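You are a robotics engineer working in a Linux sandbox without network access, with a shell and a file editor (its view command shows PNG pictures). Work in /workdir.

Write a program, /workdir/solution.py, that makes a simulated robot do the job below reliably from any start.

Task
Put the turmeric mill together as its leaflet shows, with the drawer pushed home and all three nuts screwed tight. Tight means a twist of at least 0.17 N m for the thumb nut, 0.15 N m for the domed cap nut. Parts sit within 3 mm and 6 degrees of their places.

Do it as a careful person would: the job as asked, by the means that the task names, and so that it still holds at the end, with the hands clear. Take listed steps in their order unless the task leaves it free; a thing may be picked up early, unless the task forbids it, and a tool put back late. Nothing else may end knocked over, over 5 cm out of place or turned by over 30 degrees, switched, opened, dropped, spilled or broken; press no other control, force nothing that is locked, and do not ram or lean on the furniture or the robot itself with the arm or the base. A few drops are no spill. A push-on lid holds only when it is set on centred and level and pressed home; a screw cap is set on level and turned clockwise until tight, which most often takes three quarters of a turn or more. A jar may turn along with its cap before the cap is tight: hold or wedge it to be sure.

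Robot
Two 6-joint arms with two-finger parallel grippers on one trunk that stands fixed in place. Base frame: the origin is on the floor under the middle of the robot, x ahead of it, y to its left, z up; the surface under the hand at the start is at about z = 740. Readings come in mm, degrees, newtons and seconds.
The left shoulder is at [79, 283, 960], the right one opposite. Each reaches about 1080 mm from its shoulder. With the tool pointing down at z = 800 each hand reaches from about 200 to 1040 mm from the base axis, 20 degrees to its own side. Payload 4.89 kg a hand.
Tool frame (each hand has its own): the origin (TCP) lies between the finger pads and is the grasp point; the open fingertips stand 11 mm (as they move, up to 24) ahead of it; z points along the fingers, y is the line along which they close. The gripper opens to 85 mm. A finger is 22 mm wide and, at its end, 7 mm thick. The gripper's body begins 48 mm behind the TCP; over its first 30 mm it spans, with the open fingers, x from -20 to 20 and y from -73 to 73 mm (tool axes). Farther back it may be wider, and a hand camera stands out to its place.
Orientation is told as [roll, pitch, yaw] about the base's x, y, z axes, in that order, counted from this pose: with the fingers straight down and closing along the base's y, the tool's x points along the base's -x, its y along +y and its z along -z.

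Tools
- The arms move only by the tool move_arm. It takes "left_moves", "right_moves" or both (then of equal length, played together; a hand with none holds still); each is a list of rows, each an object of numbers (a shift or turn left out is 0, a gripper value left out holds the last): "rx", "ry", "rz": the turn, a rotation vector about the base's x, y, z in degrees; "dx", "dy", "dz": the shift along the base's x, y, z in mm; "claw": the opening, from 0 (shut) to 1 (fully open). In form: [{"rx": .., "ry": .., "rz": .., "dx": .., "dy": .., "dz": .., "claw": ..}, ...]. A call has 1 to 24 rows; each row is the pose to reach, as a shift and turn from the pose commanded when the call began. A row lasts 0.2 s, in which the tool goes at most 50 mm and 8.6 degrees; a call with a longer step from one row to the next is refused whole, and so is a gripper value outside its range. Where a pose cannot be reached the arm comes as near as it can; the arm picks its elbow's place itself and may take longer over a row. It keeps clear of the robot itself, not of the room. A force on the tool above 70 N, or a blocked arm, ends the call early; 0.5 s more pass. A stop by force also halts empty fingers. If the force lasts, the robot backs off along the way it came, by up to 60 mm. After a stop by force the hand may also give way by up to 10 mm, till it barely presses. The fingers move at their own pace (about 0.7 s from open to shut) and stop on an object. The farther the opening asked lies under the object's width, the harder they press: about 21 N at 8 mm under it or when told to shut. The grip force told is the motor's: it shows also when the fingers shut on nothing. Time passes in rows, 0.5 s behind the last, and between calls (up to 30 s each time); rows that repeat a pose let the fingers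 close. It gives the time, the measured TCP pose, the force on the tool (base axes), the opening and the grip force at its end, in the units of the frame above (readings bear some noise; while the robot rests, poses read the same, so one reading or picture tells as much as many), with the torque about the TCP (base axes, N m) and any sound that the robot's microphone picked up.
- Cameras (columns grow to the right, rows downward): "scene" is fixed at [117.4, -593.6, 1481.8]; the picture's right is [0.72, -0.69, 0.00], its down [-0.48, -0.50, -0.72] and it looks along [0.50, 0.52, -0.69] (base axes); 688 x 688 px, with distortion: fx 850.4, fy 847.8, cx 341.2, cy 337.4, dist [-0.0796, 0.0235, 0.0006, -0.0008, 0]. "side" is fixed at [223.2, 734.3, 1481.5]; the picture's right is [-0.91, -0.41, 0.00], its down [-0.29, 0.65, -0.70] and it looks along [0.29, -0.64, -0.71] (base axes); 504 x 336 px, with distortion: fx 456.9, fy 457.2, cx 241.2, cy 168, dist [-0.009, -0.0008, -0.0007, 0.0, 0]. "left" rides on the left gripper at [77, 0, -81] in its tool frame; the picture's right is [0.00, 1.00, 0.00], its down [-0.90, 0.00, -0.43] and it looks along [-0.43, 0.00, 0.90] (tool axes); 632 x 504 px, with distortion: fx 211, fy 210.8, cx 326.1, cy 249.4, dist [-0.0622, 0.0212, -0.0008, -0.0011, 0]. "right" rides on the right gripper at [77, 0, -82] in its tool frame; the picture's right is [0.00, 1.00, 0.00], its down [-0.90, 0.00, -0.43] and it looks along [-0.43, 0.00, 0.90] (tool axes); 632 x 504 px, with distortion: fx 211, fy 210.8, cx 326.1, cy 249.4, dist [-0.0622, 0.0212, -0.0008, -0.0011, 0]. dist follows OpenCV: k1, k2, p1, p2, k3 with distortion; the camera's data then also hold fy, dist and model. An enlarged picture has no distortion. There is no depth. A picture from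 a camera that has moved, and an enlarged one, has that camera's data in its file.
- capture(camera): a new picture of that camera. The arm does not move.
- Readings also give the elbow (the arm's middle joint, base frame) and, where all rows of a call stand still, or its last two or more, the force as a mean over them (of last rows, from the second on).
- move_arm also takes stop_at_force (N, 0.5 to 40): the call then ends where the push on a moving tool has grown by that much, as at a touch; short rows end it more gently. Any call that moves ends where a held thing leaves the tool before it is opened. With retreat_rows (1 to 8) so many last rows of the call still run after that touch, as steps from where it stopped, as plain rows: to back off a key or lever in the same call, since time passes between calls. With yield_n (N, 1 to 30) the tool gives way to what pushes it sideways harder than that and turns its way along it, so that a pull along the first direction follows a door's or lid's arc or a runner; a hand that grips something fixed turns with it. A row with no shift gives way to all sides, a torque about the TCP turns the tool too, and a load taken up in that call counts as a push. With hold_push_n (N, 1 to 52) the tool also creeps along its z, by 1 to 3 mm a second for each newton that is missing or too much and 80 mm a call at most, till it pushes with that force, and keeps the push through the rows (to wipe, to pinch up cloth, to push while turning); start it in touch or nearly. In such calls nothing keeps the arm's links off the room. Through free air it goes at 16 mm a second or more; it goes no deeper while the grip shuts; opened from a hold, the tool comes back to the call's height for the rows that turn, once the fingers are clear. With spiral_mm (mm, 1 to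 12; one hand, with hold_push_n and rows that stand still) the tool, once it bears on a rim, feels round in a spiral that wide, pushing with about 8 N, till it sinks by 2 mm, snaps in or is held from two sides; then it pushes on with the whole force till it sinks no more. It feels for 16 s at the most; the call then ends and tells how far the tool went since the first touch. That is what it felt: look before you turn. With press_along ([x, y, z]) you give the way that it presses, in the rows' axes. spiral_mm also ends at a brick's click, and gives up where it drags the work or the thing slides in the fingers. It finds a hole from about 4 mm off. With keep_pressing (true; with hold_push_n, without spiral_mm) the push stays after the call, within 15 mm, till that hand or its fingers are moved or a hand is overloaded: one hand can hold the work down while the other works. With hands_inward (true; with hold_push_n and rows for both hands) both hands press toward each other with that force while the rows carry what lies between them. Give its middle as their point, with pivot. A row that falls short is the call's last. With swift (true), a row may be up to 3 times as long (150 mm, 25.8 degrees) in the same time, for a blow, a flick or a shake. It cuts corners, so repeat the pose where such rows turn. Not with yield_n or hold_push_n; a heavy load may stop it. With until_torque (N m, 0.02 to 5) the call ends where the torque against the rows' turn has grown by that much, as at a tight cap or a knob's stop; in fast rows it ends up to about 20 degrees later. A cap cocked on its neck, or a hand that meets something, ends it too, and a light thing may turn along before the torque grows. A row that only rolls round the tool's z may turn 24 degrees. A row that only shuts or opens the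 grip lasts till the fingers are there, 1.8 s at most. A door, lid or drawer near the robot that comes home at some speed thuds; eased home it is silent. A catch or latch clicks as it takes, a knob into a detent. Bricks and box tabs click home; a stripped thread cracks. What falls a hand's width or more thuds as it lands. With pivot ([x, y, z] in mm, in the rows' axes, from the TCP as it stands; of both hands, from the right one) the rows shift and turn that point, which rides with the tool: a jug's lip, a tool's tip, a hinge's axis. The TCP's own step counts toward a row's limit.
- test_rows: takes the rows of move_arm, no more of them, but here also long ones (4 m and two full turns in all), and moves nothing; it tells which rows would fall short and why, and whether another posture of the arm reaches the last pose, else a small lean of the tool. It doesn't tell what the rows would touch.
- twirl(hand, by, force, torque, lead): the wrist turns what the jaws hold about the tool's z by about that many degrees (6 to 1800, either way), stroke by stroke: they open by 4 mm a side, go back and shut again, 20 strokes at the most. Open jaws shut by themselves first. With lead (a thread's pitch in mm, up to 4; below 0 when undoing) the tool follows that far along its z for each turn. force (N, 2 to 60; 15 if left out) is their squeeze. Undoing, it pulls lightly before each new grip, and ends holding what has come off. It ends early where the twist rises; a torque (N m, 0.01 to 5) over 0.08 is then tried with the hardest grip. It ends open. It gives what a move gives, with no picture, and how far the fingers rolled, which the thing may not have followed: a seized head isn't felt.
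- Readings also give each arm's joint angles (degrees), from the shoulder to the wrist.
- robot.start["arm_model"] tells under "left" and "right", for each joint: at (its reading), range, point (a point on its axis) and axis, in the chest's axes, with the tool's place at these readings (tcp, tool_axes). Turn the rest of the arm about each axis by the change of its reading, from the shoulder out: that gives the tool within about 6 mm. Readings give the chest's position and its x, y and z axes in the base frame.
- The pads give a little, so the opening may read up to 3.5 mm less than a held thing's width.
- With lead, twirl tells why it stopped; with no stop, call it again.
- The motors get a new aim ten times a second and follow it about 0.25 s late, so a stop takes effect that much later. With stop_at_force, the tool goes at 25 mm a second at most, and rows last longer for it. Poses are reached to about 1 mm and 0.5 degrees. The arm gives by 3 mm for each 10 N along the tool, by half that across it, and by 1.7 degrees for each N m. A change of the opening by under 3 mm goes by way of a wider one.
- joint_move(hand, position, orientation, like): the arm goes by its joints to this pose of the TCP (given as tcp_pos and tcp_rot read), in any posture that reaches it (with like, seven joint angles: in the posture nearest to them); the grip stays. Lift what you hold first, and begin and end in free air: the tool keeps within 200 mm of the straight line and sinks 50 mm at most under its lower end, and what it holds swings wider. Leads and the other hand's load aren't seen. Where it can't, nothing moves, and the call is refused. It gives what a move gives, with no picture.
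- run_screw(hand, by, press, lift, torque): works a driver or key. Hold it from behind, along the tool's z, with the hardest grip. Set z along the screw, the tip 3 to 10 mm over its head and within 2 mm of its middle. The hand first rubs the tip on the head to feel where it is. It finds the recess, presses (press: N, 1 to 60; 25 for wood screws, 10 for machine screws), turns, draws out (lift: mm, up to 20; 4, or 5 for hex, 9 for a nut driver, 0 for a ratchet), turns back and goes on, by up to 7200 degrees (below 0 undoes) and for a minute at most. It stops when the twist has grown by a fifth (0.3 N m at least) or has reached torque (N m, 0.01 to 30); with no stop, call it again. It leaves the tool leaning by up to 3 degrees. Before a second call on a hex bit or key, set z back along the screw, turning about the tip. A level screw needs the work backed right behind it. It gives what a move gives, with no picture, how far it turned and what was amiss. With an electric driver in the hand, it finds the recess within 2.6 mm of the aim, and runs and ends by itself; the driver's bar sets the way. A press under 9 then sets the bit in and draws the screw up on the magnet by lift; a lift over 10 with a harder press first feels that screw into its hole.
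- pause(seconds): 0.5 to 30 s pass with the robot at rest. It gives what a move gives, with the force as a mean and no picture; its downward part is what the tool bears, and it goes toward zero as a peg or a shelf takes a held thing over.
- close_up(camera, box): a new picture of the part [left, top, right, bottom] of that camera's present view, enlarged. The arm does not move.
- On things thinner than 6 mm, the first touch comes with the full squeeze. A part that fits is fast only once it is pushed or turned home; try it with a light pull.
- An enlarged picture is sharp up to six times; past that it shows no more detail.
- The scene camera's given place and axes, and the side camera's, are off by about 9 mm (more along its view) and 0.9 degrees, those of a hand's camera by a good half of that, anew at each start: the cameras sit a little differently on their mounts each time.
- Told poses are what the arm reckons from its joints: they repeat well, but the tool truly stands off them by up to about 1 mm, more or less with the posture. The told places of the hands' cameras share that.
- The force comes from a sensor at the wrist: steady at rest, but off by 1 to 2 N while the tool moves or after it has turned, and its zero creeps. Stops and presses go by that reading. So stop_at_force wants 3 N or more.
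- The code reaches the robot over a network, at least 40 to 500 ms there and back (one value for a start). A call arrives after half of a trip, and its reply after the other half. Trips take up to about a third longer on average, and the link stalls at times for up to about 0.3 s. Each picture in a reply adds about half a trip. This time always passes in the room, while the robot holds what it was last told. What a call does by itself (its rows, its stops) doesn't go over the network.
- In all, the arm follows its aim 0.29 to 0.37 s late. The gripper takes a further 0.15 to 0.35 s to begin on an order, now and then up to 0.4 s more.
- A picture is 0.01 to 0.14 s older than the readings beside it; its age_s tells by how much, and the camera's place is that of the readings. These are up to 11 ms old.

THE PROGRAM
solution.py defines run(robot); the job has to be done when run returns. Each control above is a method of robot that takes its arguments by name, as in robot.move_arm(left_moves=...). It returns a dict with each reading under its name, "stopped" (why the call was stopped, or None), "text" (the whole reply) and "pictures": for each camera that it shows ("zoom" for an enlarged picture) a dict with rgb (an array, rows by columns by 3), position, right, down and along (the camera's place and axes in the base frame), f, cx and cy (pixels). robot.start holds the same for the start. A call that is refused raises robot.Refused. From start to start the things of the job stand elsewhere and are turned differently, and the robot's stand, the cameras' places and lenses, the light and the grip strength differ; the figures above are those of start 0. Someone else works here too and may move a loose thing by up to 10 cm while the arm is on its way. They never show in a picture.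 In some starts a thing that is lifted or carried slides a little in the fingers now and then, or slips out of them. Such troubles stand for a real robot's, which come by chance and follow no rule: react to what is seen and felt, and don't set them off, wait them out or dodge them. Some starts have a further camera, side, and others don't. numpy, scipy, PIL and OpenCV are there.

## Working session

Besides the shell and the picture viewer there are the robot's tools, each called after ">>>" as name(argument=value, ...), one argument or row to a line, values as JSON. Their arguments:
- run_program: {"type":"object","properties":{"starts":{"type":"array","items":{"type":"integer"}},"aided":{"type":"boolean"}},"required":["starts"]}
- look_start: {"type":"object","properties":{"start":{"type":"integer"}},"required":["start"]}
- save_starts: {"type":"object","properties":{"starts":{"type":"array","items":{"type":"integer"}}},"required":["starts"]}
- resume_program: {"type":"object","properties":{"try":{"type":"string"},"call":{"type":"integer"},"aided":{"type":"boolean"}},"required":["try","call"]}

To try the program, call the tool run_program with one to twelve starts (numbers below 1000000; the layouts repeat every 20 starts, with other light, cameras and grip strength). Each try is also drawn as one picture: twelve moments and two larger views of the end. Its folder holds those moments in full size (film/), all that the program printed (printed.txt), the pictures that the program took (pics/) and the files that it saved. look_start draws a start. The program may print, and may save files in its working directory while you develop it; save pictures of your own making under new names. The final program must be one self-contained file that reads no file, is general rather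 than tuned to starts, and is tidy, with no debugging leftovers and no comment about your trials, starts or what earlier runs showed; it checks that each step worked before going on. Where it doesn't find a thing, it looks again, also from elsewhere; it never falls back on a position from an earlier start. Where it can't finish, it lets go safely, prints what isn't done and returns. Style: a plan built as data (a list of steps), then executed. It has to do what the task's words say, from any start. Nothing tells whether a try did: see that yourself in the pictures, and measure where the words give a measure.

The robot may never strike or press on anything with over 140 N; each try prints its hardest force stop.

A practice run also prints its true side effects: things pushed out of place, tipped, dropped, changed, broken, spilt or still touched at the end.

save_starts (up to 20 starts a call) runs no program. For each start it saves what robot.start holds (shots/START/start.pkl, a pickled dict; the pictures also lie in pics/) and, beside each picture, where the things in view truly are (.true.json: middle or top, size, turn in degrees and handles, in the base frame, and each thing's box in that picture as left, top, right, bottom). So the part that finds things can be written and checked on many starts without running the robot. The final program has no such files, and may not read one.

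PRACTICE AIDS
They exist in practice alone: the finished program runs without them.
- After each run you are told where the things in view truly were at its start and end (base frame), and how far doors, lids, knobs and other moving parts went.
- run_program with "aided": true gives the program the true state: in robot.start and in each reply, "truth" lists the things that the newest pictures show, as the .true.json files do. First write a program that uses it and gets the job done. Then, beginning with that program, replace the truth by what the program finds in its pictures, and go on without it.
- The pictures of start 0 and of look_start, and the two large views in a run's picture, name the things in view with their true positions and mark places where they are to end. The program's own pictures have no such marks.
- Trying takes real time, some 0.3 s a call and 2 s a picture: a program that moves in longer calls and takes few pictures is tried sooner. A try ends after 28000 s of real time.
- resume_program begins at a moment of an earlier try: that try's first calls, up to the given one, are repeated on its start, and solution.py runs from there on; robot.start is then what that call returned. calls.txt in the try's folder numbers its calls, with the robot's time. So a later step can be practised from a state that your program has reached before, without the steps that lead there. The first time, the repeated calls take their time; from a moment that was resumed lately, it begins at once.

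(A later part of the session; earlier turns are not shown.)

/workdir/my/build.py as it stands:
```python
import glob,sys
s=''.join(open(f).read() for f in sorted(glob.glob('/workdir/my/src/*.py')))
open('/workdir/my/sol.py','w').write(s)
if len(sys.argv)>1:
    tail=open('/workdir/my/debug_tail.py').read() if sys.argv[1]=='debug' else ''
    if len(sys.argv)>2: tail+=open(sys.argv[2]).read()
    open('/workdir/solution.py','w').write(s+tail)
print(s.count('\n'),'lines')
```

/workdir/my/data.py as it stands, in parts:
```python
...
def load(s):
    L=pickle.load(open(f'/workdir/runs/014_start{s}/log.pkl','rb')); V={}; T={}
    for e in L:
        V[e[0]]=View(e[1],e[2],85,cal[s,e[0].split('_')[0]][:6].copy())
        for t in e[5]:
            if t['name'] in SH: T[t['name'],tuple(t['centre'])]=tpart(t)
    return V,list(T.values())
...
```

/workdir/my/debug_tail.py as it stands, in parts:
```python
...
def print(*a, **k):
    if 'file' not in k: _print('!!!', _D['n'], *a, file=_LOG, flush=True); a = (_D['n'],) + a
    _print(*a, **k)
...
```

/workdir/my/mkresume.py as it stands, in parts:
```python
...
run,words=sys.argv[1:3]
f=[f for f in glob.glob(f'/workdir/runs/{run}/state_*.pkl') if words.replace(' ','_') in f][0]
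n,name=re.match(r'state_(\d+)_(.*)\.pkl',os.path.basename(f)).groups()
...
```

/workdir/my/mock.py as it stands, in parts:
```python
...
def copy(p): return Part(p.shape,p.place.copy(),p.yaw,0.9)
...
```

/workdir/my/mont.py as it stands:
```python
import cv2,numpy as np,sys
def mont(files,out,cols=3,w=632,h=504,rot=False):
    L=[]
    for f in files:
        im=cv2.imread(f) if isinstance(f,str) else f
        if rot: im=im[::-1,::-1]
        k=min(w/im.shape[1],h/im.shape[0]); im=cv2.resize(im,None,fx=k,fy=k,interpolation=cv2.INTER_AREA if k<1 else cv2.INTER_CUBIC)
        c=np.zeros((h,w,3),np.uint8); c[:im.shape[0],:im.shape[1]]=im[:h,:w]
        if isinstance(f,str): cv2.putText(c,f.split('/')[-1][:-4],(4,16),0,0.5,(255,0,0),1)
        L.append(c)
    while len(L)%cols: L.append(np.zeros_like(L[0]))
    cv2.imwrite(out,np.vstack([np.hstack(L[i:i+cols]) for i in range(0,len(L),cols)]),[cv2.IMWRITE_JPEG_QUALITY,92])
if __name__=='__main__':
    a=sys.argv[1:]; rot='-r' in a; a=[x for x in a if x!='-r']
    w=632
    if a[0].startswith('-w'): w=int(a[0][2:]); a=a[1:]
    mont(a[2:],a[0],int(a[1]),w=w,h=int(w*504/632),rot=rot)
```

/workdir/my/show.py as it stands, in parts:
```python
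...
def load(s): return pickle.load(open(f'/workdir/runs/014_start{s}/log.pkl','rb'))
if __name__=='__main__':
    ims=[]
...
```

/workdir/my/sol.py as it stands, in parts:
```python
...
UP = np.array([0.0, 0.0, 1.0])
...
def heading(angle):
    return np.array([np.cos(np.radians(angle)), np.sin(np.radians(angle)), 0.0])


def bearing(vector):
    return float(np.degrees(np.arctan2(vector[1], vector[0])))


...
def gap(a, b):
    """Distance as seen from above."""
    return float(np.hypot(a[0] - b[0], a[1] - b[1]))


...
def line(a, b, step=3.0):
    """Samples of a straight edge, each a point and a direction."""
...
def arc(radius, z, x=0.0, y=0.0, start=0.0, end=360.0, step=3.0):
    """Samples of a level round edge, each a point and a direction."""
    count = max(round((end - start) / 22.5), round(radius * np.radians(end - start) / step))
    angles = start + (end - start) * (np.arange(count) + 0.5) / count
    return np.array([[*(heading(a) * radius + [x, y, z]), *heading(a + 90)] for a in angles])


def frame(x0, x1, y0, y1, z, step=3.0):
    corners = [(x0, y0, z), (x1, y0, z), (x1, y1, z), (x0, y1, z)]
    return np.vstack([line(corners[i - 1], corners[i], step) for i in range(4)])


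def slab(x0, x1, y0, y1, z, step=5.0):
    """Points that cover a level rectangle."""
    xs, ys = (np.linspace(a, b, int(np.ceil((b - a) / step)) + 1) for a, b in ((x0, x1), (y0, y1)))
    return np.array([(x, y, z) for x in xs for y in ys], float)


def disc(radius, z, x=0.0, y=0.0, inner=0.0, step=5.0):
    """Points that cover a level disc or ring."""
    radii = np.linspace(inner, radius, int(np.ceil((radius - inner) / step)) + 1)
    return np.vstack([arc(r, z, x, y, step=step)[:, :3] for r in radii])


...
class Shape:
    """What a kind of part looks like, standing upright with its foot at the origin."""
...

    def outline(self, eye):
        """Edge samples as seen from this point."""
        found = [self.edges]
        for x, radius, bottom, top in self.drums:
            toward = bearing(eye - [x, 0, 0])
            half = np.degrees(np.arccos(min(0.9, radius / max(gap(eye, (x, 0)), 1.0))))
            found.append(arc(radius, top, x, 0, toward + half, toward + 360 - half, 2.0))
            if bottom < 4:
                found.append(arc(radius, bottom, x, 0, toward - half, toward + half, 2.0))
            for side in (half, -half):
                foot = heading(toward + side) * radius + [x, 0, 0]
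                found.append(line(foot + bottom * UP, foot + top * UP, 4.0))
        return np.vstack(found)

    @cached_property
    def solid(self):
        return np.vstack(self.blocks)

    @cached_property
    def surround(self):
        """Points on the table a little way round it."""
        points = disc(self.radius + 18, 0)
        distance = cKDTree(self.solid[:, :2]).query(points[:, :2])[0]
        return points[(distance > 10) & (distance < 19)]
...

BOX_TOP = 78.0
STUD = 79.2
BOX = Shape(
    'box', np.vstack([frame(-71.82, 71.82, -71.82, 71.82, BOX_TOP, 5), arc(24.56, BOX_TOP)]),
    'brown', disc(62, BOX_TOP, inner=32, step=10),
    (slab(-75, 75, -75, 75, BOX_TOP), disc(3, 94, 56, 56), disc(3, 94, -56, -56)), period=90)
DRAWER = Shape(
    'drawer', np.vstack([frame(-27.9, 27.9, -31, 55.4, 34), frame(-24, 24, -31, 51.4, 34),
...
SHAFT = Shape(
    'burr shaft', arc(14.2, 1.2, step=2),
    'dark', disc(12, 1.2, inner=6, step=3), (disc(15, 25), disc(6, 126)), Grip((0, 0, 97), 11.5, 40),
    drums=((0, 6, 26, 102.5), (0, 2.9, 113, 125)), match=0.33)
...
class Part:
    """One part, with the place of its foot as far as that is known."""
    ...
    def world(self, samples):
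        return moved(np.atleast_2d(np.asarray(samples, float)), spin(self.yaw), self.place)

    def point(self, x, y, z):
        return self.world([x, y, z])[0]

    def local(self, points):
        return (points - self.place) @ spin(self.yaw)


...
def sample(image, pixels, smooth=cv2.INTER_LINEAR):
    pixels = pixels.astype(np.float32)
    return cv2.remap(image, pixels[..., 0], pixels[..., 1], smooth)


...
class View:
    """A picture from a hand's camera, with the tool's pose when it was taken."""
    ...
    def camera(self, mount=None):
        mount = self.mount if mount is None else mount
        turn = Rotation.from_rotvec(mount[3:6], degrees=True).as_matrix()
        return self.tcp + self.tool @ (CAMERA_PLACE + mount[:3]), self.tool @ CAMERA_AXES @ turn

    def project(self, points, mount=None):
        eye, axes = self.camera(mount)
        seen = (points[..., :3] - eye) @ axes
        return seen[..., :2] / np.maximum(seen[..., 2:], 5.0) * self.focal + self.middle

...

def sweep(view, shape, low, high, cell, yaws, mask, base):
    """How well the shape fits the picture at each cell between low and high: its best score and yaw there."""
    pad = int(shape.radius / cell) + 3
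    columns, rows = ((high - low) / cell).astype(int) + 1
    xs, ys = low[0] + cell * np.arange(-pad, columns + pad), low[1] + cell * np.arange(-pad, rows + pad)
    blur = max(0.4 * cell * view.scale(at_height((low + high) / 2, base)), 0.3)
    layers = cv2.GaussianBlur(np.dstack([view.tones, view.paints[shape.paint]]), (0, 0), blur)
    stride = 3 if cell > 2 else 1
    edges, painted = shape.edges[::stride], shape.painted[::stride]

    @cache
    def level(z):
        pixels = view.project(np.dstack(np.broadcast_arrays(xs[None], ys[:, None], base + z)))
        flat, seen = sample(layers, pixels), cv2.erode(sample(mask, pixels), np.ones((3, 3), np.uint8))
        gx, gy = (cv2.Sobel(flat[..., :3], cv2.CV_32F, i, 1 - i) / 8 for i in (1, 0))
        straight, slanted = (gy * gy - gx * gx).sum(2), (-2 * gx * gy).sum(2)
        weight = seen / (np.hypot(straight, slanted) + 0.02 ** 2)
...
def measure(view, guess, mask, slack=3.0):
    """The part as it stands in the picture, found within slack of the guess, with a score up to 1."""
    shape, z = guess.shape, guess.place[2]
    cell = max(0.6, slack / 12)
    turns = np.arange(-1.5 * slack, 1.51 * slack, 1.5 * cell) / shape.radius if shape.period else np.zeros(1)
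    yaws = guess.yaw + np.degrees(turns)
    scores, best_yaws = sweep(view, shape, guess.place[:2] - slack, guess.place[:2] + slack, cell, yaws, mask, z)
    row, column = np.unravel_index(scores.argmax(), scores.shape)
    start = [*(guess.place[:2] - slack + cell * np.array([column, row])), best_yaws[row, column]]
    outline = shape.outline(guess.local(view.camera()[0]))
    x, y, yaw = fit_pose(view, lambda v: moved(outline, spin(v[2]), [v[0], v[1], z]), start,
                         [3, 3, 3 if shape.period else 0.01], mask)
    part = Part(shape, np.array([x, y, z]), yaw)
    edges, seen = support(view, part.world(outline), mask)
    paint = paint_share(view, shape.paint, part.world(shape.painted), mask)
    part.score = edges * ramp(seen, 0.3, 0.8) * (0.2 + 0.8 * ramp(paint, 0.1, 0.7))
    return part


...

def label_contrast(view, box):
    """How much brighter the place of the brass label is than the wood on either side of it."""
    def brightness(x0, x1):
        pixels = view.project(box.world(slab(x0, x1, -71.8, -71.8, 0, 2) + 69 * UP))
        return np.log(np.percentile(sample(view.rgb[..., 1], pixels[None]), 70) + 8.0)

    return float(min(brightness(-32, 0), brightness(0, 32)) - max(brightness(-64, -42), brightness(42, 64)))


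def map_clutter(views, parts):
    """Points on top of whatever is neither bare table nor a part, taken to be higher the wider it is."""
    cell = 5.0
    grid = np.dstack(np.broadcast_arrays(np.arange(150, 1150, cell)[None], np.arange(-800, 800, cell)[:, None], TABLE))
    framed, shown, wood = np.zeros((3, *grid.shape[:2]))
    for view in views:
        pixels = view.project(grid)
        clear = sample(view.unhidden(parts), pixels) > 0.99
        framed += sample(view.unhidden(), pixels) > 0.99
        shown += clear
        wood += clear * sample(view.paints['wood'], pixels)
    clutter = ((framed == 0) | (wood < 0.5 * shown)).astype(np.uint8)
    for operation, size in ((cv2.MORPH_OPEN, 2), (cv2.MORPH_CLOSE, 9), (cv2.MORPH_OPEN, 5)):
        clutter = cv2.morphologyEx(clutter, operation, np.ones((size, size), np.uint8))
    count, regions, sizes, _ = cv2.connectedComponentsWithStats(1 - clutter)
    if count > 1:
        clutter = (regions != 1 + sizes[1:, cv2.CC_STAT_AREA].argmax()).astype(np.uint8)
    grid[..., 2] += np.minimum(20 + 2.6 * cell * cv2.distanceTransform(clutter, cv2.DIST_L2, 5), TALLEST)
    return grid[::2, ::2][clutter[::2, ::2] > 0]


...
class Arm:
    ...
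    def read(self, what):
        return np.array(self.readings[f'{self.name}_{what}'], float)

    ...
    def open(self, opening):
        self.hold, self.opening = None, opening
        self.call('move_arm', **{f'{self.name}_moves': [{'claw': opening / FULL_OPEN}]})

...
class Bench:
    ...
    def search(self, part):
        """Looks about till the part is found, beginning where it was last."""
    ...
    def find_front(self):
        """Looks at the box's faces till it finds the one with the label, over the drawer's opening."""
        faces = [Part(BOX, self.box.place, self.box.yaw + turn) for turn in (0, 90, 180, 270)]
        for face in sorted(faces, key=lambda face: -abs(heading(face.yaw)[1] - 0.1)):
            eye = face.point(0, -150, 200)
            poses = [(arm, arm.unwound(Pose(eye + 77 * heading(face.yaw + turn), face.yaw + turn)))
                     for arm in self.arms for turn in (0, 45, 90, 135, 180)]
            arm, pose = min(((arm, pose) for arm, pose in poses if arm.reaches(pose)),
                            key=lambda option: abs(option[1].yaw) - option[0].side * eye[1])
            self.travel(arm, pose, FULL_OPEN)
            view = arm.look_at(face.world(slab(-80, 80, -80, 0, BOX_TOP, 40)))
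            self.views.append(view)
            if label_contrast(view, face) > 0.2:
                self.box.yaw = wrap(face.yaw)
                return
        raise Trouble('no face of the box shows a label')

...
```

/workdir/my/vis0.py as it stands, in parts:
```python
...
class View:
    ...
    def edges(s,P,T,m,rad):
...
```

```bash
cd /workdir/runs; grep -h label_ 015_start*/log.txt; ls 015_start10/pics | grep zoom.png | tr '\n' ' '; cd ../my; python3 mont.py -w480 a.jpg 4 ../runs/015_start0/pics/024_zoom.png ../runs/015_start10/pics/0{24,26,28,30}_zoom.png ../runs/015_start0/pics/0{74,79,62}_zoom.png
```

```text
    label_contrast 263 0.24 ERR [1.1, -1.1, -0.6] yaw 0.5 tilt 0
    label_contrast 266 0.25 ERR [-0.3, 0.7, -1.2] yaw -0.1 tilt 0
    label_contrast 252 0.01 ERR [0.2, -0.0, -0.7] yaw 0.2 tilt 0
    label_contrast 72 0.08 ERR [0.2, -0.0, -0.7] yaw 0.2 tilt 0
    label_contrast 342 -0.06 ERR [0.2, -0.0, -0.7] yaw 0.2 tilt 0
    label_contrast 162 -0.13 ERR [0.2, -0.0, -0.7] yaw 0.2 tilt 0
    label_contrast 252 0.01 ERR [0.2, -0.0, -0.7] yaw 0.2 tilt 0
    label_contrast 72 0.09 ERR [0.2, -0.0, -0.7] yaw 0.2 tilt 0
    label_contrast 342 -0.06 ERR [0.2, -0.0, -0.7] yaw 0.2 tilt 0
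    label_contrast 162 -0.12 ERR [0.2, -0.0, -0.7] yaw 0.2 tilt 0
    label_contrast 252 0.01 ERR [0.2, -0.0, -0.7] yaw 0.2 tilt 0
    label_contrast 72 0.07 ERR [0.2, -0.0, -0.7] yaw 0.2 tilt 0
    label_contrast 342 -0.05 ERR [0.2, -0.0, -0.7] yaw 0.2 tilt 0
    label_contrast 162 -0.13 ERR [0.2, -0.0, -0.7] yaw 0.2 tilt 0
    label_contrast 252 0.01 ERR [0.2, -0.0, -0.7] yaw 0.2 tilt 0
    label_contrast 72 0.07 ERR [0.2, -0.0, -0.7] yaw 0.2 tilt 0
    label_contrast 342 -0.06 ERR [0.2, -0.0, -0.7] yaw 0.2 tilt 0
    label_contrast 162 -0.13 ERR [0.2, -0.0, -0.7] yaw 0.2 tilt 0
    label_contrast 268 -0.03 ERR [-0.7, -0.7, -0.9] yaw -0.1 tilt 0
    label_contrast 88 -0.13 ERR [-0.7, -0.7, -0.9] yaw -0.1 tilt 0
    label_contrast 358 -0.10 ERR [-0.7, -0.7, -0.9] yaw -0.1 tilt 0
    label_contrast 178 0.36 ERR [-0.7, -0.7, -0.9] yaw -0.1 tilt 0
002_zoom.png 003_zoom.png 005_zoom.png 006_zoom.png 009_zoom.png 010_zoom.png 014_zoom.png 016_zoom.png 019_zoom.png 021_zoom.png 024_zoom.png 026_zoom.png 029_zoom.png 031_zoom.png 034_zoom.png 038_zoom.png 044_zoom.png 047_zoom.png 049_zoom.png 053_zoom.png 060_zoom.png 062_zoom.png 065_zoom.png 069_zoom.png 075_zoom.png 078_zoom.png 080_zoom.png 084_zoom.png [ WARN:0@0.066] global loadsave.cpp:275 findDecoder imread_('../runs/015_start10/pics/028_zoom.png'): can't open/read file: check file path/integrity
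Traceback (most recent call last):
  File "/workdir/my/mont.py", line 17, in <module>
    mont(a[2:],a[0],int(a[1]),w=w,h=int(w*504/632),rot=rot)
    ~~~~^^^^^^^^^^^^^^^^^^^^^^^^^^^^^^^^^^^^^^^^^^^^^^^^^^^
  File "/workdir/my/mont.py", line 7, in mont
    k=min(w/im.shape[1],h/im.shape[0]); im=cv2.resize(im,None,fx=k,fy=k,interpolation=cv2.INTER_AREA if k<1 else cv2.INTER_CUBIC)
            ^^^^^^^^
AttributeError: 'NoneType' object has no attribute 'shape'
```

```bash
cd /workdir/my; cat > rd.py <<'EOF'
"""run data: pic(run,call) -> path; view(run,call) -> View; CLI: python3 rd.py [-wN] out cols run:call,call ..."""
import glob,pickle,sys,re,cv2,numpy as np,functools
@functools.cache
def table(run):
    d=f'/workdir/runs/{run}'
    calls=[int(l.split()[0]) for l in open(d+'/log.txt') if re.match(r'\d+ close_up',l)]
    files=sorted(glob.glob(d+'/pics/*_zoom.png'),key=lambda f:int(f.split('/')[-1].split('_')[0]))
    return dict(zip(calls[::-1],files[::-1]))
def pic(run,call): return table(run)[call]
@functools.cache
def records(run): return pickle.load(open(f'/workdir/runs/{run}/views.pkl','rb'))
def view(run,call,rgb=True):
    import sol
    R=[r for r in records(run) if r[0]==call]; v=sol.View.__new__(sol.View); v.__dict__.update(R[0][1]); v.hand,v.truth=R[0][3]
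    v.mount=[r[2] for r in records(run) if r[3][0]==v.hand][-1].copy(); v.guesses=[r[3] for r in R[1:]]
    if rgb: v.rgb=cv2.imread(pic(run,call))[:,:,::-1].copy()
    return v
if __name__=='__main__':
    from mont import mont
    a=sys.argv[1:]; w=480
    if a[0].startswith('-w'): w=int(a[0][2:]); a=a[1:]
    L=[]
    for s in a[2:]:
        r,c=s.split(':')
        for k in c.split(','):
            im=cv2.imread(pic(r,int(k))); cv2.putText(im,f'{r}:{k}',(4,20),0,0.7,(255,0,0),2); L.append(im)
    mont(L,a[0],int(a[1]),w=w,h=int(w*504/632))
EOF
python3 rd.py a.jpg 4 015_start0:24,74,79,62 015_start10:24,26,28,30
```

```text
Traceback (most recent call last):
  File "/workdir/my/rd.py", line 26, in <module>
    im=cv2.imread(pic(r,int(k))); cv2.putText(im,f'{r}:{k}',(4,20),0,0.7,(255,0,0),2); L.append(im)
                  ~~~^^^^^^^^^^
  File "/workdir/my/rd.py", line 9, in pic
    def pic(run,call): return table(run)[call]
                              ~~~~~~~~~~^^^^^^
KeyError: 30
```

View /workdir/my/a.jpg

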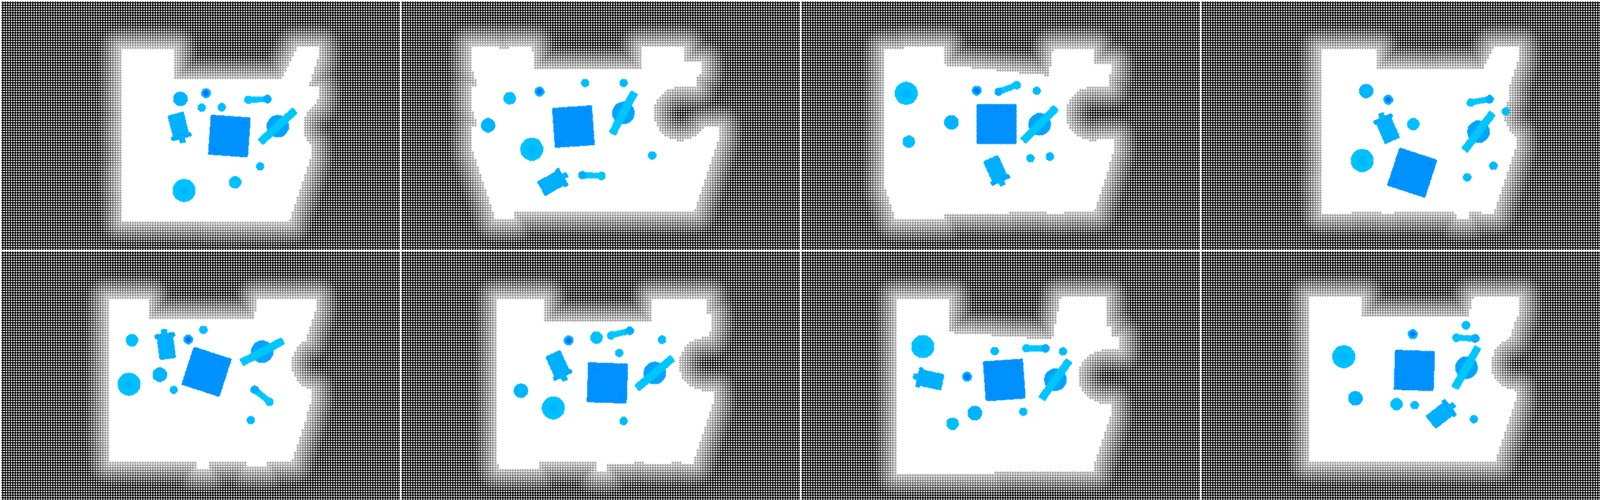

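```bash
cd /workdir/my; grep -B1 label_ ../runs/015_start10/log.txt | grep close_up | head -4 | cut -c1-5;  grep -B1 label_ ../runs/015_start15/log.txt | grep close_up | head -4 | cut -c1-5; python3 rd.py a.jpg 4 015_start0:24,74,79,62 015_start10:24,26,29,31
```

```text
24 cl
26 cl
28 cl
31 cl
24 cl
26 cl
28 cl
31 clTraceback (most recent call last):
  File "/workdir/my/rd.py", line 26, in <module>
    im=cv2.imread(pic(r,int(k))); cv2.putText(im,f'{r}:{k}',(4,20),0,0.7,(255,0,0),2); L.append(im)
                  ~~~^^^^^^^^^^
  File "/workdir/my/rd.py", line 9, in pic
    def pic(run,call): return table(run)[call]
                              ~~~~~~~~~~^^^^^^
KeyError: 29
```

View /workdir/my/a.jpg

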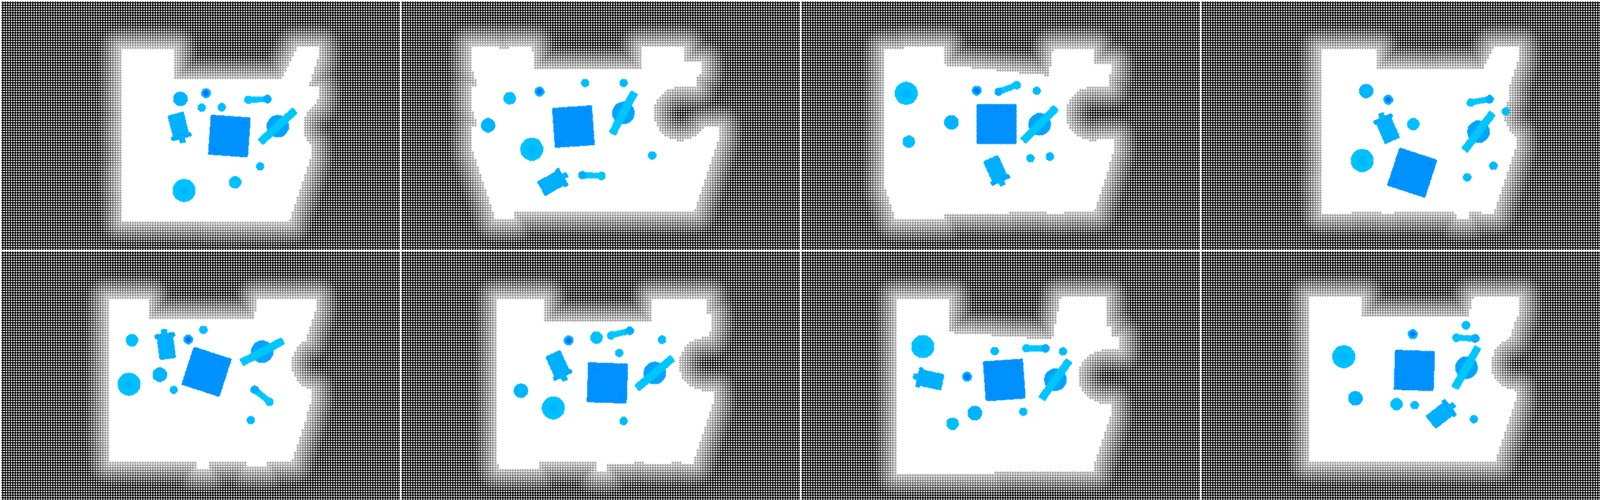

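```bash
cd /workdir/my; python3 rd.py a.jpg 4 015_start0:24,74,79,62 015_start10:24,26,28,31
```

```text
(no output)
```

View /workdir/my/a.jpg

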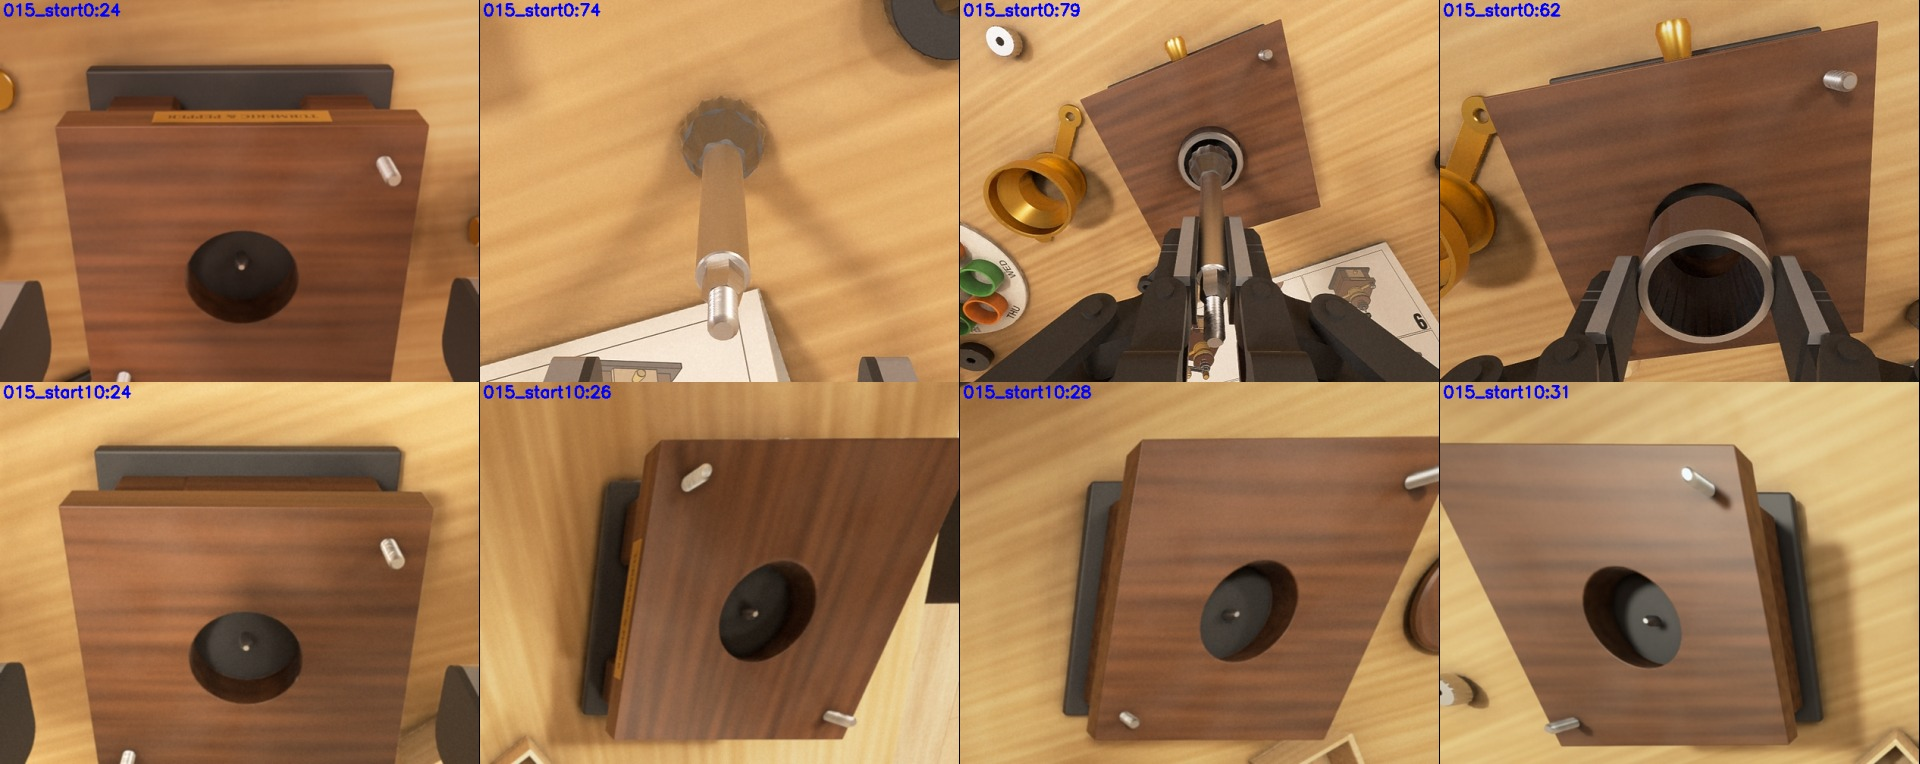

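```bash
cd /workdir/runs; cat > ../my/lg.sh <<'EOF'
#!/bin/bash
# lg.sh RUN from to : compact log
awk -v a=$2 -v b=$3 '{ if ($1 ~ /^[0-9]+$/) n=$1; if (n>=a && n<=b) print }' /workdir/runs/$1/log.txt | grep -v "^[0-9]* close_up" | sed -E "s/\['stopped in row ([0-9]+)[^:]*: (the [a-z]+).*/r\1 \2/; s/\{'stop_at_force': ([0-9.]+)\}/sf\1/; s/\{'until_torque': ([0-9.]+)\}/ut\1/; s/, /,/g; s/  +/ /g; s/(<[a-z_]+<[a-z_]+)<[a-z_]+/\1/" | cut -c1-${4:-200}
EOF
chmod +x ../my/lg.sh; ../my/lg.sh 015_start1 55 75; echo ...; ../my/lg.sh 015_start1 112 148
```

```text
55 117.0 l move<push_drawer 3 [462.2,-108.5,786.1] [0.2,0.2,-3.8] F [0.7,-0.2,-0.6] T [0.03,0.08,-0.03] w 0.0 17.2 
56 119.5 l move<travel<look_at_box 8 [605.8,-117.9,953.5] [0.1,0.1,-3.9] F [0.2,-0.3,-0.1] T [0.04,0.02,-0.04] w 0.0 17.1 
 measure box [605.8,-118.3,738.6] yaw -93.9 score 0.90 ERR [-0.2,-0.3,-1.4] yaw 0.1 tilt 0 moved [0.0,-0.1,0.0] 0.0
### set the ring burr in @call 57 clock 119.5 cpu 16
58 123.0 l move<travel<pick 9 [754.8,78.9,855.1] [-0.3,0.2,-0.1] F [-0.4,-0.3,0.0] T [0.02,-0.05,-0.02] w 65.6 0.0 
 measure ring burr [754.9,79.2,738.6] yaw 0.0 score 0.91 ERR [-0.1,0.2,-1.4] yaw 0.0 tilt 0 moved [0.3,0.8,0.0] 0.0
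60 124.6 l move<pick<fetch 2 [754.7,78.7,855.2] [0.2,0.0,-0.1] F [-0.3,0.1,0.2] T [-0.03,-0.04,0.01] w 65.6 0.0 
61 128.6 l move<pick<fetch 16 sf5 [755.3,79.0,780.6] [0.2,0.0,-0.1] F [0.1,0.0,0.1] T [0.0,0.0,-0.01] w 65.6 0.1 
62 130.9 l shut<pick<fetch 1 [755.3,78.9,780.6] [0.2,0.0,-0.1] F [0.0,0.0,0.1] T [0.06,-0.01,-0.02] w 47.2 20.7 
63 134.4 l move<travel<insert 13 [605.9,-118.5,868.2] [0.0,0.0,-3.8] F [0.8,-0.4,-1.6] T [0.06,0.12,-0.01] w 47.2 20.3 
 measure ring burr [605.8,-118.5,826.2] yaw -3.9 score 0.86 ERR [0.8,-0.5,-1.8] yaw 0.0 tilt 0 moved [0.3,-0.1,0.0] 0.0
 measure box [605.9,-118.0,738.6] yaw -93.9 score 0.27 ERR [-0.1,0.0,-1.4] yaw 0.1 tilt 0 moved [0.1,0.3,0.0] -0.0
 find_box box [605.9,-118.0,738.6] yaw 86.1 score 0.57 ERR [-0.1,0.0,-1.4] yaw 0.1 tilt 0
65 136.7 l move<travel<look_at_box 5 [605.2,-118.3,953.7] [0.0,0.0,-3.8] F [0.8,-0.6,-2.7] T [0.07,0.1,-0.02] w 47.2 21.0 
 measure box [603.3,-117.8,738.6] yaw -93.9 score 0.36 ERR [-2.7,0.2,-1.4] yaw 0.1 tilt 0 moved [-2.6,0.2,0.0] 0.0
67 138.9 l move<travel<insert 5 [603.4,-117.7,868.5] [0.0,0.0,-3.8] F [0.0,-0.2,-1.4] T [0.04,-0.03,-0.02] w 47.2 21.1 
68 141.5 l move<insert<fit 16 sf5.0 [604.3,-117.7,857.2] [0.0,-0.1,-3.8] F [2.1,-0.9,-2.1] T [0.09,0.05,0.0] w 47.2 20.2 STOP r10 the force
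69 142.8 l move<insert<fit 2 [604.2,-117.5,859.8] [0.0,0.0,-3.8] F [0.0,-0.2,-2.6] T [0.02,0.02,-0.01] w 47.2 20.1 
70 144.5 l move<insert<fit 12 sf5.0 [605.1,-117.5,856.3] [-0.1,-0.1,-3.8] F [1.9,-0.7,-1.4] T [-0.06,-0.01,0.0] w 47.2 20.5 STOP r5 the force
71 145.8 l move<insert<fit 2 [603.5,-117.3,859.1] [0.0,0.0,-3.8] F [0.4,-0.3,-2.0] T [0.05,0.05,0.0] w 47.2 20.5 
72 147.4 l move<insert<fit 11 sf5.0 [604.5,-117.2,856.2] [0.0,0.0,-3.8] F [-0.4,0.1,-1.6] T [-0.02,-0.05,0.01] w 47.2 20.9 STOP r5 the force
73 148.7 l move<insert<fit 2 [603.3,-116.4,859.2] [0.0,0.0,-3.8] F [-0.3,0.1,-1.4] T [-0.01,-0.05,-0.01] w 47.2 20.7 
74 150.3 l move<insert<fit 11 sf5.0 [603.3,-116.8,856.6] [-0.1,0.0,-3.8] F [0.8,-0.5,-1.0] T [-0.03,0.04,0.0] w 47.2 21.2 STOP r5 the force
75 151.6 l move<insert<fit 2 [603.0,-117.5,859.2] [0.0,0.0,-3.8] F [0.7,-0.4,-1.6] T [0.05,0.09,0.01] w 47.2 20.4 
...
112 205.5 l move<insert<fit 11 sf5.0 [602.2,-120.6,856.5] [0.0,0.0,-3.8] F [-0.4,0.1,-1.5] T [0.05,-0.06,-0.01] w 46.8 19.1 STOP r4 the force
113 206.8 l move<insert<fit 2 [604.7,-120.4,859.1] [0.0,0.0,-3.8] F [-0.5,0.0,-1.8] T [0.02,-0.08,-0.02] w 46.8 19.8 
114 208.5 l move<insert<fit 11 sf5.0 [604.5,-120.4,855.9] [0.0,0.0,-3.8] F [0.4,0.1,-1.8] T [-0.03,0.05,0.02] w 46.8 19.5 STOP r5 the force
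115 209.7 l move<insert<fit 2 [605.9,-120.0,858.5] [0.0,0.0,-3.8] F [-0.2,0.0,-1.9] T [-0.02,-0.05,-0.01] w 46.8 19.5 
116 211.6 l move<insert<fit 11 sf5.0 [606.3,-118.8,853.7] [0.0,0.0,-3.8] F [0.3,0.0,-1.4] T [0.07,0.04,0.0] w 46.8 19.5 STOP r6 the force
!!! 116 Could not set the ring burr in: the ring burr did not go in.
117 216.2 l move<travel<set_down 18 [610.1,22.6,805.5] [0.1,-0.1,85.9] F [-1.5,4.3,0.3] T [-0.58,-0.27,0.07] w 46.8 19.5 
118 219.4 l move<set_down<recover 14 sf4 [610.3,22.8,786.1] [0.1,-0.1,85.9] F [-0.2,0.3,-2.1] T [-0.05,-0.02,0.03] w 46.8 19.6 STOP r13 the force
119 221.0 l open<let_go<set_down 1 [610.4,22.8,786.3] [0.1,-0.1,85.9] F [0.4,0.5,-0.4] T [-0.05,0.06,0.01] w 66.4 0.0 
120 222.5 l move<set_down<recover 3 [610.5,22.5,860.7] [-0.2,0.0,86.3] F [0.3,0.6,-0.4] T [-0.07,0.06,-0.02] w 66.4 0.1 
121 224.2 l move<travel<pick 2 [610.4,22.6,855.4] [-0.2,0.0,86.3] F [0.1,0.3,-0.2] T [-0.02,0.02,0.0] w 66.4 0.1 
 measure ring burr [609.3,12.6,738.6] yaw 86.1 score 1.00 ERR [-0.7,0.6,-1.4] yaw 0.0 tilt 0 moved [-1.0,-10.1,0.0] -0.0
123 226.6 l move<travel<pick 2 [609.7,12.5,855.3] [-0.1,0.0,86.3] F [-0.2,0.9,-0.2] T [-0.13,-0.01,0.01] w 66.4 0.1 
 measure ring burr [609.8,12.7,738.6] yaw 86.1 score 1.00 ERR [-0.2,0.7,-1.4] yaw 0.0 tilt 0 moved [0.5,0.1,0.0] 0.0
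125 228.1 l move<pick<fetch 2 [609.8,12.6,855.3] [-0.2,0.0,86.3] F [0.0,0.7,-0.1] T [-0.1,0.02,0.02] w 66.4 0.0 
126 232.1 l move<pick<fetch 16 sf5 [609.7,12.3,780.2] [-0.1,0.0,85.8] F [-0.1,-0.6,-0.1] T [0.09,-0.02,0.01] w 66.4 0.1 
127 234.2 l shut<pick<fetch 1 [609.7,12.4,780.1] [-0.1,0.0,85.8] F [0.0,-0.7,0.5] T [0.12,-0.01,0.01] w 46.8 20.8 
128 237.1 l move<travel<insert 10 [603.1,-118.4,867.7] [-0.1,0.0,85.8] F [0.3,-0.3,-2.2] T [0.04,0.05,-0.01] w 46.8 20.3 
 measure ring burr [603.2,-117.7,826.1] yaw 86.1 score 0.80 ERR [0.2,0.3,-1.9] yaw 0.0 tilt 0 moved [0.1,0.3,0.0] 0.0
 measure box [606.0,-118.1,738.6] yaw -94.0 score 0.44 ERR [-0.0,-0.1,-1.4] yaw -0.0 tilt 0 moved [2.7,-0.3,0.0] -0.2
130 239.5 l move<travel<insert 6 [605.9,-118.6,868.6] [-0.1,0.0,85.8] F [0.1,-0.4,-1.5] T [0.06,0.01,0.0] w 46.8 20.4 
131 243.8 l move<insert<fit 16 sf5.0 [606.2,-118.6,840.1] [-0.1,0.0,85.8] F [-0.1,0.3,-1.8] T [-0.02,-0.01,-0.01] w 46.8 20.5 STOP r16 the force
132 245.3 l open<let_go<fit 1 [606.2,-118.6,840.4] [-0.1,0.0,85.8] F [0.5,0.3,-0.3] T [-0.03,0.08,-0.01] w 66.4 0.0 
133 246.7 l move<check<fit 3 [605.9,-118.7,895.3] [-0.1,0.0,85.8] F [0.7,-0.3,-0.8] T [0.06,0.11,-0.02] w 66.4 0.2 
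 measure ring burr [606.3,-118.4,798.6] yaw 86.0 score 0.85 ERR [-0.7,0.6,-1.4] yaw 0.0 tilt 0 moved [-0.0,-0.5,0.0] -0.0
### stand the burr shaft in it @call 134 clock 246.7 cpu 19
135 252.8 l move<travel<park 22 [449.9,470.1,1039.9] [0.1,-0.1,0.1] F [1.7,-4.8,-1.9] T [0.68,0.31,-0.1] w 66.4 0.1 
136 256.8 r move<travel<pick 16 [777.7,-23.9,911.1] [0.0,0.1,-0.1] F [0.5,-0.2,0.7] T [0.0,0.07,0.03] w 40.0 0.0 
 measure burr shaft [777.3,-24.8,738.8] yaw -0.0 score 0.67 ERR [0.3,0.2,-1.2] yaw 0.0 tilt 0 moved [-0.8,-0.9,0.0] -0.0
138 258.4 r move<pick<fetch 2 [777.5,-25.0,911.3] [0.0,0.1,0.0] F [0.6,-0.4,0.1] T [0.02,0.07,-0.01] w 40.0 0.1 
139 262.4 r move<pick<fetch 16 sf5 [777.4,-25.0,835.6] [0.0,0.1,0.0] F [-0.3,-0.1,0.1] T [0.01,-0.03,0.02] w 40.0 0.1 
140 264.1 r shut<pick<fetch 1 [777.4,-25.1,835.5] [0.0,0.1,0.0] F [0.0,-0.3,0.4] T [0.04,-0.02,0.01] w 11.6 21.1 
141 267.4 r move<travel<insert 12 [605.4,-118.0,935.2] [-0.1,-0.2,-4.1] F [0.1,0.2,-1.4] T [0.01,0.01,0.0] w 11.6 20.4 
 measure burr shaft [605.0,-117.9,838.4] yaw -4.0 score 0.49 ERR [-1.0,0.1,-0.6] yaw 0.0 tilt 0 moved [-0.3,0.1,0.0] 0.0
 measure box [604.9,-117.1,738.8] yaw -94.1 score 0.32 ERR [-1.1,0.9,-1.2] yaw -0.1 tilt 0 moved [-1.1,1.0,0.0] -0.1
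143 269.8 r move<travel<insert 6 [605.3,-117.0,935.6] [-0.1,-0.2,-4.1] F [-0.1,0.0,-1.5] T [0.02,0.0,-0.01] w 11.6 20.6 
144 275.3 r move<insert<fit 22 sf5.0 [606.1,-117.2,896.1] [-0.1,-0.2,-4.1] F [0.0,-0.2,0.3] T [0.03,-0.06,0.03] w 11.6 21.2 STOP r22 the force
145 276.9 r open<let_go<fit 1 [606.1,-117.2,896.1] [-0.1,-0.2,-4.1] F [0.3,0.1,0.5] T [0.0,0.01,0.01] w 40.0 0.1 
146 278.4 r move<check<fit 3 [605.2,-117.5,951.1] [0.1,0.0,-4.1] F [0.0,-0.1,-0.3] T [0.0,0.0,0.02] w 40.0 0.2 
 measure burr shaft [609.3,-117.8,798.8] yaw -4.1 score 0.73 ERR [3.3,0.2,-1.2] yaw 0.0 tilt 0 moved [3.6,-0.7,0.0] -0.0
!!! 147 Could not stand the burr shaft in it: the burr shaft does not sit right.
148 280.1 r open<recover 1 [605.1,-117.4,951.0] [0.1,0.0,-4.1] F [0.3,-0.2,-0.5] T [0.04,0.04,0.0] w 50.0 0.1 
```

```bash
cd /workdir/my; cat > t7.py <<'EOF'
from rd import *
from sol import *
from mont import mont
def draw(v,samples,im=None,col=(0,255,0)):
    im=v.rgb[:,:,::-1].copy() if im is None else im
    for u in v.project(samples): cv2.circle(im,tuple(np.round(u*8).astype(int)),8,col,-1,cv2.LINE_AA,3)
    return im
if __name__=='__main__':
  L=[]
  v=view('015_start1',66); im=draw(v,Part(BOX,np.array([605.9,-118,738.6]),-93.9).world(BOX.edges)); L.append(draw(v,Part(BOX,np.array([603.3,-117.8,738.6]),-93.9).world(BOX.edges),im,(0,0,255)))
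  for r,c,a,b in(('015_start0',74,[729,121,738.7],[733.2,120.3,738.7]),('015_start1',147,[605.8,-117.8,798.8],[609.3,-117.8,798.8])):
    v=view(r,c); im=None
    for p,col in((a,(0,255,0)),(b,(0,0,255))):
        P=Part(SHAFT,np.array(p),0); im=draw(v,P.world(SHAFT.outline(P.local(v.camera()[0]))),im,col)
    L.append(im)
  mont(L,'a.jpg',3)
EOF
python3 t7.py
```

```text
(no output)
```

View /workdir/my/a.jpg

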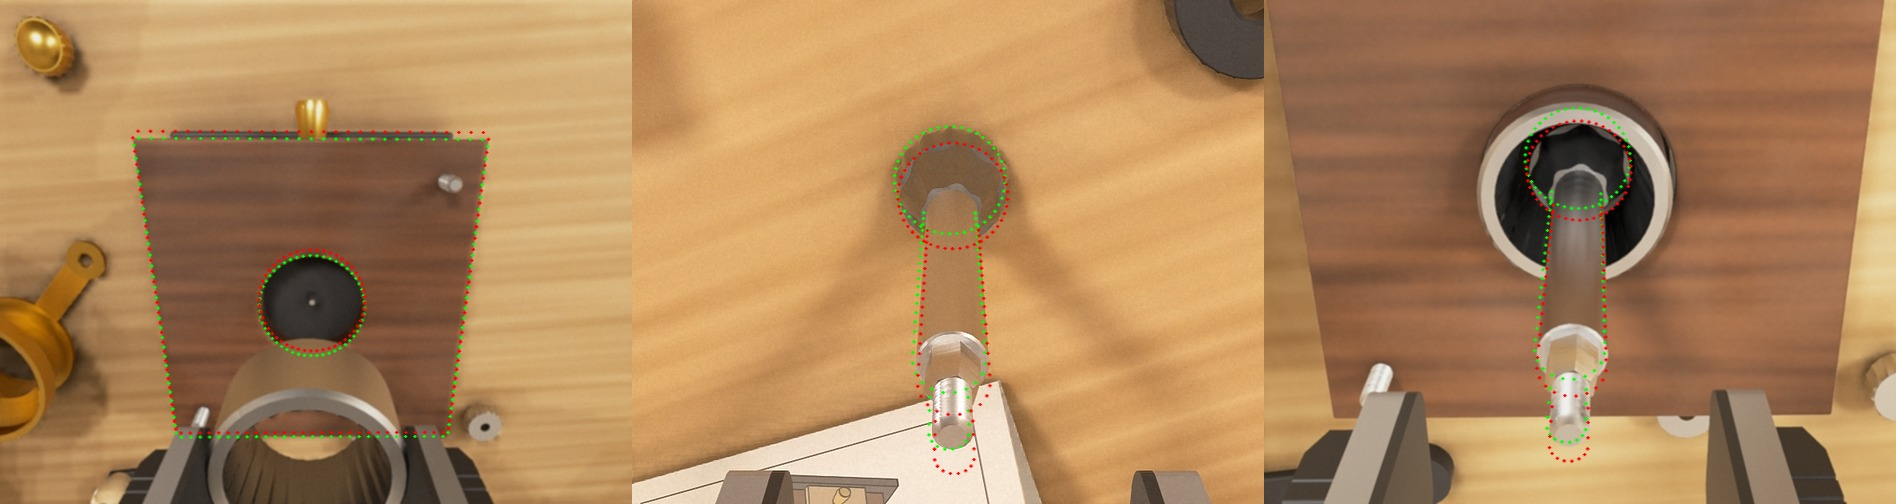

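```bash
cd /workdir/my; cat > ed.py <<'EOF'
import glob
def sub(old,new,count=1):
    hits=[p for p in sorted(glob.glob('/workdir/my/src/*.py')) if old in open(p).read()]
    assert len(hits)==1,(len(hits),old)
    s=open(hits[0]).read(); assert count==0 or s.count(old)==count,(s.count(old),old)
    open(hits[0],'w').write(s.replace(old,new))
def between(a,b,new):
    """replace from the start of a up to (not including) b"""
    hits=[p for p in sorted(glob.glob('/workdir/my/src/*.py')) if a in open(p).read()]
    assert len(hits)==1,(len(hits),a)
    s=open(hits[0]).read(); assert s.count(a)==1,a
    i=s.index(a); j=s.index(b,i+len(a)) if b else len(s)
    open(hits[0],'w').write(s[:i]+new+s[j:])
EOF
python3 - <<'EOF'
from ed import *
between("    def outline(self, eye):","    @cached_property\n    def solid",'''    def outline(self, eye):
        """Edge samples as seen from this point."""
        found = [self.edges]
        for x, radius, bottom, top in self.drums:
            toward = bearing(eye - [x, 0, 0])
            half = np.degrees(np.arccos(min(0.9, radius / max(gap(eye, (x, 0)), 1.0))))
            found.append(arc(radius, top, x, 0, step=1.5))
            if bottom < 4:
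                found.append(arc(radius, bottom, x, 0, toward - half, toward + half, 2.0))
            for side in (half, -half):
                foot = heading(toward + side) * radius + [x, 0, 0]
                found.append(line(foot + bottom * UP, foot + top * UP, 5.0))
                found[-1][:, 3:] = heading(bearing(eye - foot))    # looks just like an upright edge from there
        return np.vstack(found)

''')
between("BOX_TOP = 78.0","DRAWER = Shape(",'''class BoxShape(Shape):
    def outline(self, eye):
        """The top plate's edges, and those under it that it doesn't hide."""
        low = np.vstack([frame(-PLATE, PLATE, -PLATE, PLATE, 60.5, 10), frame(-75, 75, -75, 75, 12, 10)])
        for z in (62, BOX_TOP):
            crossing = low[:, :2] + (eye[:2] - low[:, :2]) * (z - low[:, 2:3]) / (eye[2] - low[:, 2:3])
            low = low[np.abs(crossing).max(1) > PLATE + (z == BOX_TOP)]
        return np.vstack([self.edges, low])


BOX_TOP, PLATE = 77.1, 71.82
STUD = 79.2

BOX = BoxShape(
    'box', np.vstack([frame(-PLATE, PLATE, -PLATE, PLATE, BOX_TOP, 5), arc(24.56, BOX_TOP)]),
    'brown', disc(62, BOX_TOP, inner=32, step=10),
    (slab(-75, 75, -75, 75, BOX_TOP), disc(3, 94, 56, 56), disc(3, 94, -56, -56)), period=90)
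''')
sub("def sweep(view, shape, low, high, cell, yaws, mask, base):","def sweep(view, shape, edges, low, high, cell, yaws, mask, base):")
sub("edges, painted = shape.edges[::stride], shape.painted[::stride]","edges, painted = edges[::stride], shape.painted[::stride]")
sub("sweep(view, shape, low, high, cell, yaws, mask, base)\n    for _","sweep(view, shape, shape.edges, low, high, cell, yaws, mask, base)\n    for _")
sub("""    scores, best_yaws = sweep(view, shape, guess.place[:2] - slack, guess.place[:2] + slack, cell, yaws, mask, z)
    row, column = np.unravel_index(scores.argmax(), scores.shape)
    start = [*(guess.place[:2] - slack + cell * np.array([column, row])), best_yaws[row, column]]
    outline = shape.outline(guess.local(view.camera()[0]))
""","""    outline, low = shape.outline(guess.local(view.camera()[0])), guess.place[:2] - slack
    scores, best_yaws = sweep(view, shape, outline, low, low + 2 * slack, cell, yaws, mask, z)
    row, column = np.unravel_index(scores.argmax(), scores.shape)
    start = [*(low + cell * np.array([column, row])), best_yaws[row, column]]
""")
between("def label_contrast(view, box):","def map_clutter",'''def opening_contrast(view, box):
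    """How much less red the box's front wall is in the middle than at its ends; it is so where the drawer goes in."""
    def redness(x0, x1):
        wall = np.vstack([line((x0, -62, z), (x1, -62, z), 2) for z in (20, 25, 30, 35)])
        red, green, _ = np.median(sample(view.rgb, view.project(box.world(wall))[None])[0], 0) + 8.0
        return np.log(red / green)

    return float(min(redness(-56, -38), redness(38, 56)) - redness(-22, 22))


''')
sub("label_contrast(view, face) > 0.2","opening_contrast(view, face) > 0.15")
sub("finds the one with the label, over the drawer's opening","finds the one with the drawer's opening")
sub("no face of the box shows a label","no face of the box shows an opening")
sub("face.point(0, -150, 200)","face.point(0, -190, 250)")
EOF
sed -i 's/label_contrast/opening_contrast/' debug_tail.py mock.py; python3 build.py
cat > t8.py <<'EOF'
from t7 import *
np.set_printoptions(suppress=True,precision=2,linewidth=200)
for r,cs in (('015_start0',[24]),('015_start1',[24]),('015_start10',[24,26,28,31]),('015_start15',[24,26,28,31])):
    ys=[float(l.split()[1]) for l in open(f'/workdir/runs/{r}/log.txt') if 'label_c' in l]
    b=[l for l in open(f'/workdir/runs/{r}/log.txt') if 'calibrate [' in l][-1]; p=np.array(eval(re.search(r'box (\[.*?\])',b).group(1)))+[0,0,.9]
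    print(r,[round(opening_contrast(view(r,c),Part(BOX,p,y)),2) for c,y in zip(cs,ys)])
L=[]
for r,c,p,y in(('015_start1',66,[605.9,-118,739.5],-93.9),('015_start10',24,[459.2,-49,740.2],72.2),('015_start10',28,[459.2,-49,740.2],72.2)):
    v=view(r,c); P=Part(BOX,np.array(p),y); L.append(draw(v,P.world(BOX.outline(P.local(v.camera()[0])))))
mont(L,'a.jpg',3)
EOF
python3 t8.py
```

```text
1549 lines
015_start0 [0.35]
015_start1 [0.36]
015_start10 [-0.03, 0.17, -0.01, -0.03]
015_start15 [-0.01, -0.01, -0.04, 0.35]
```

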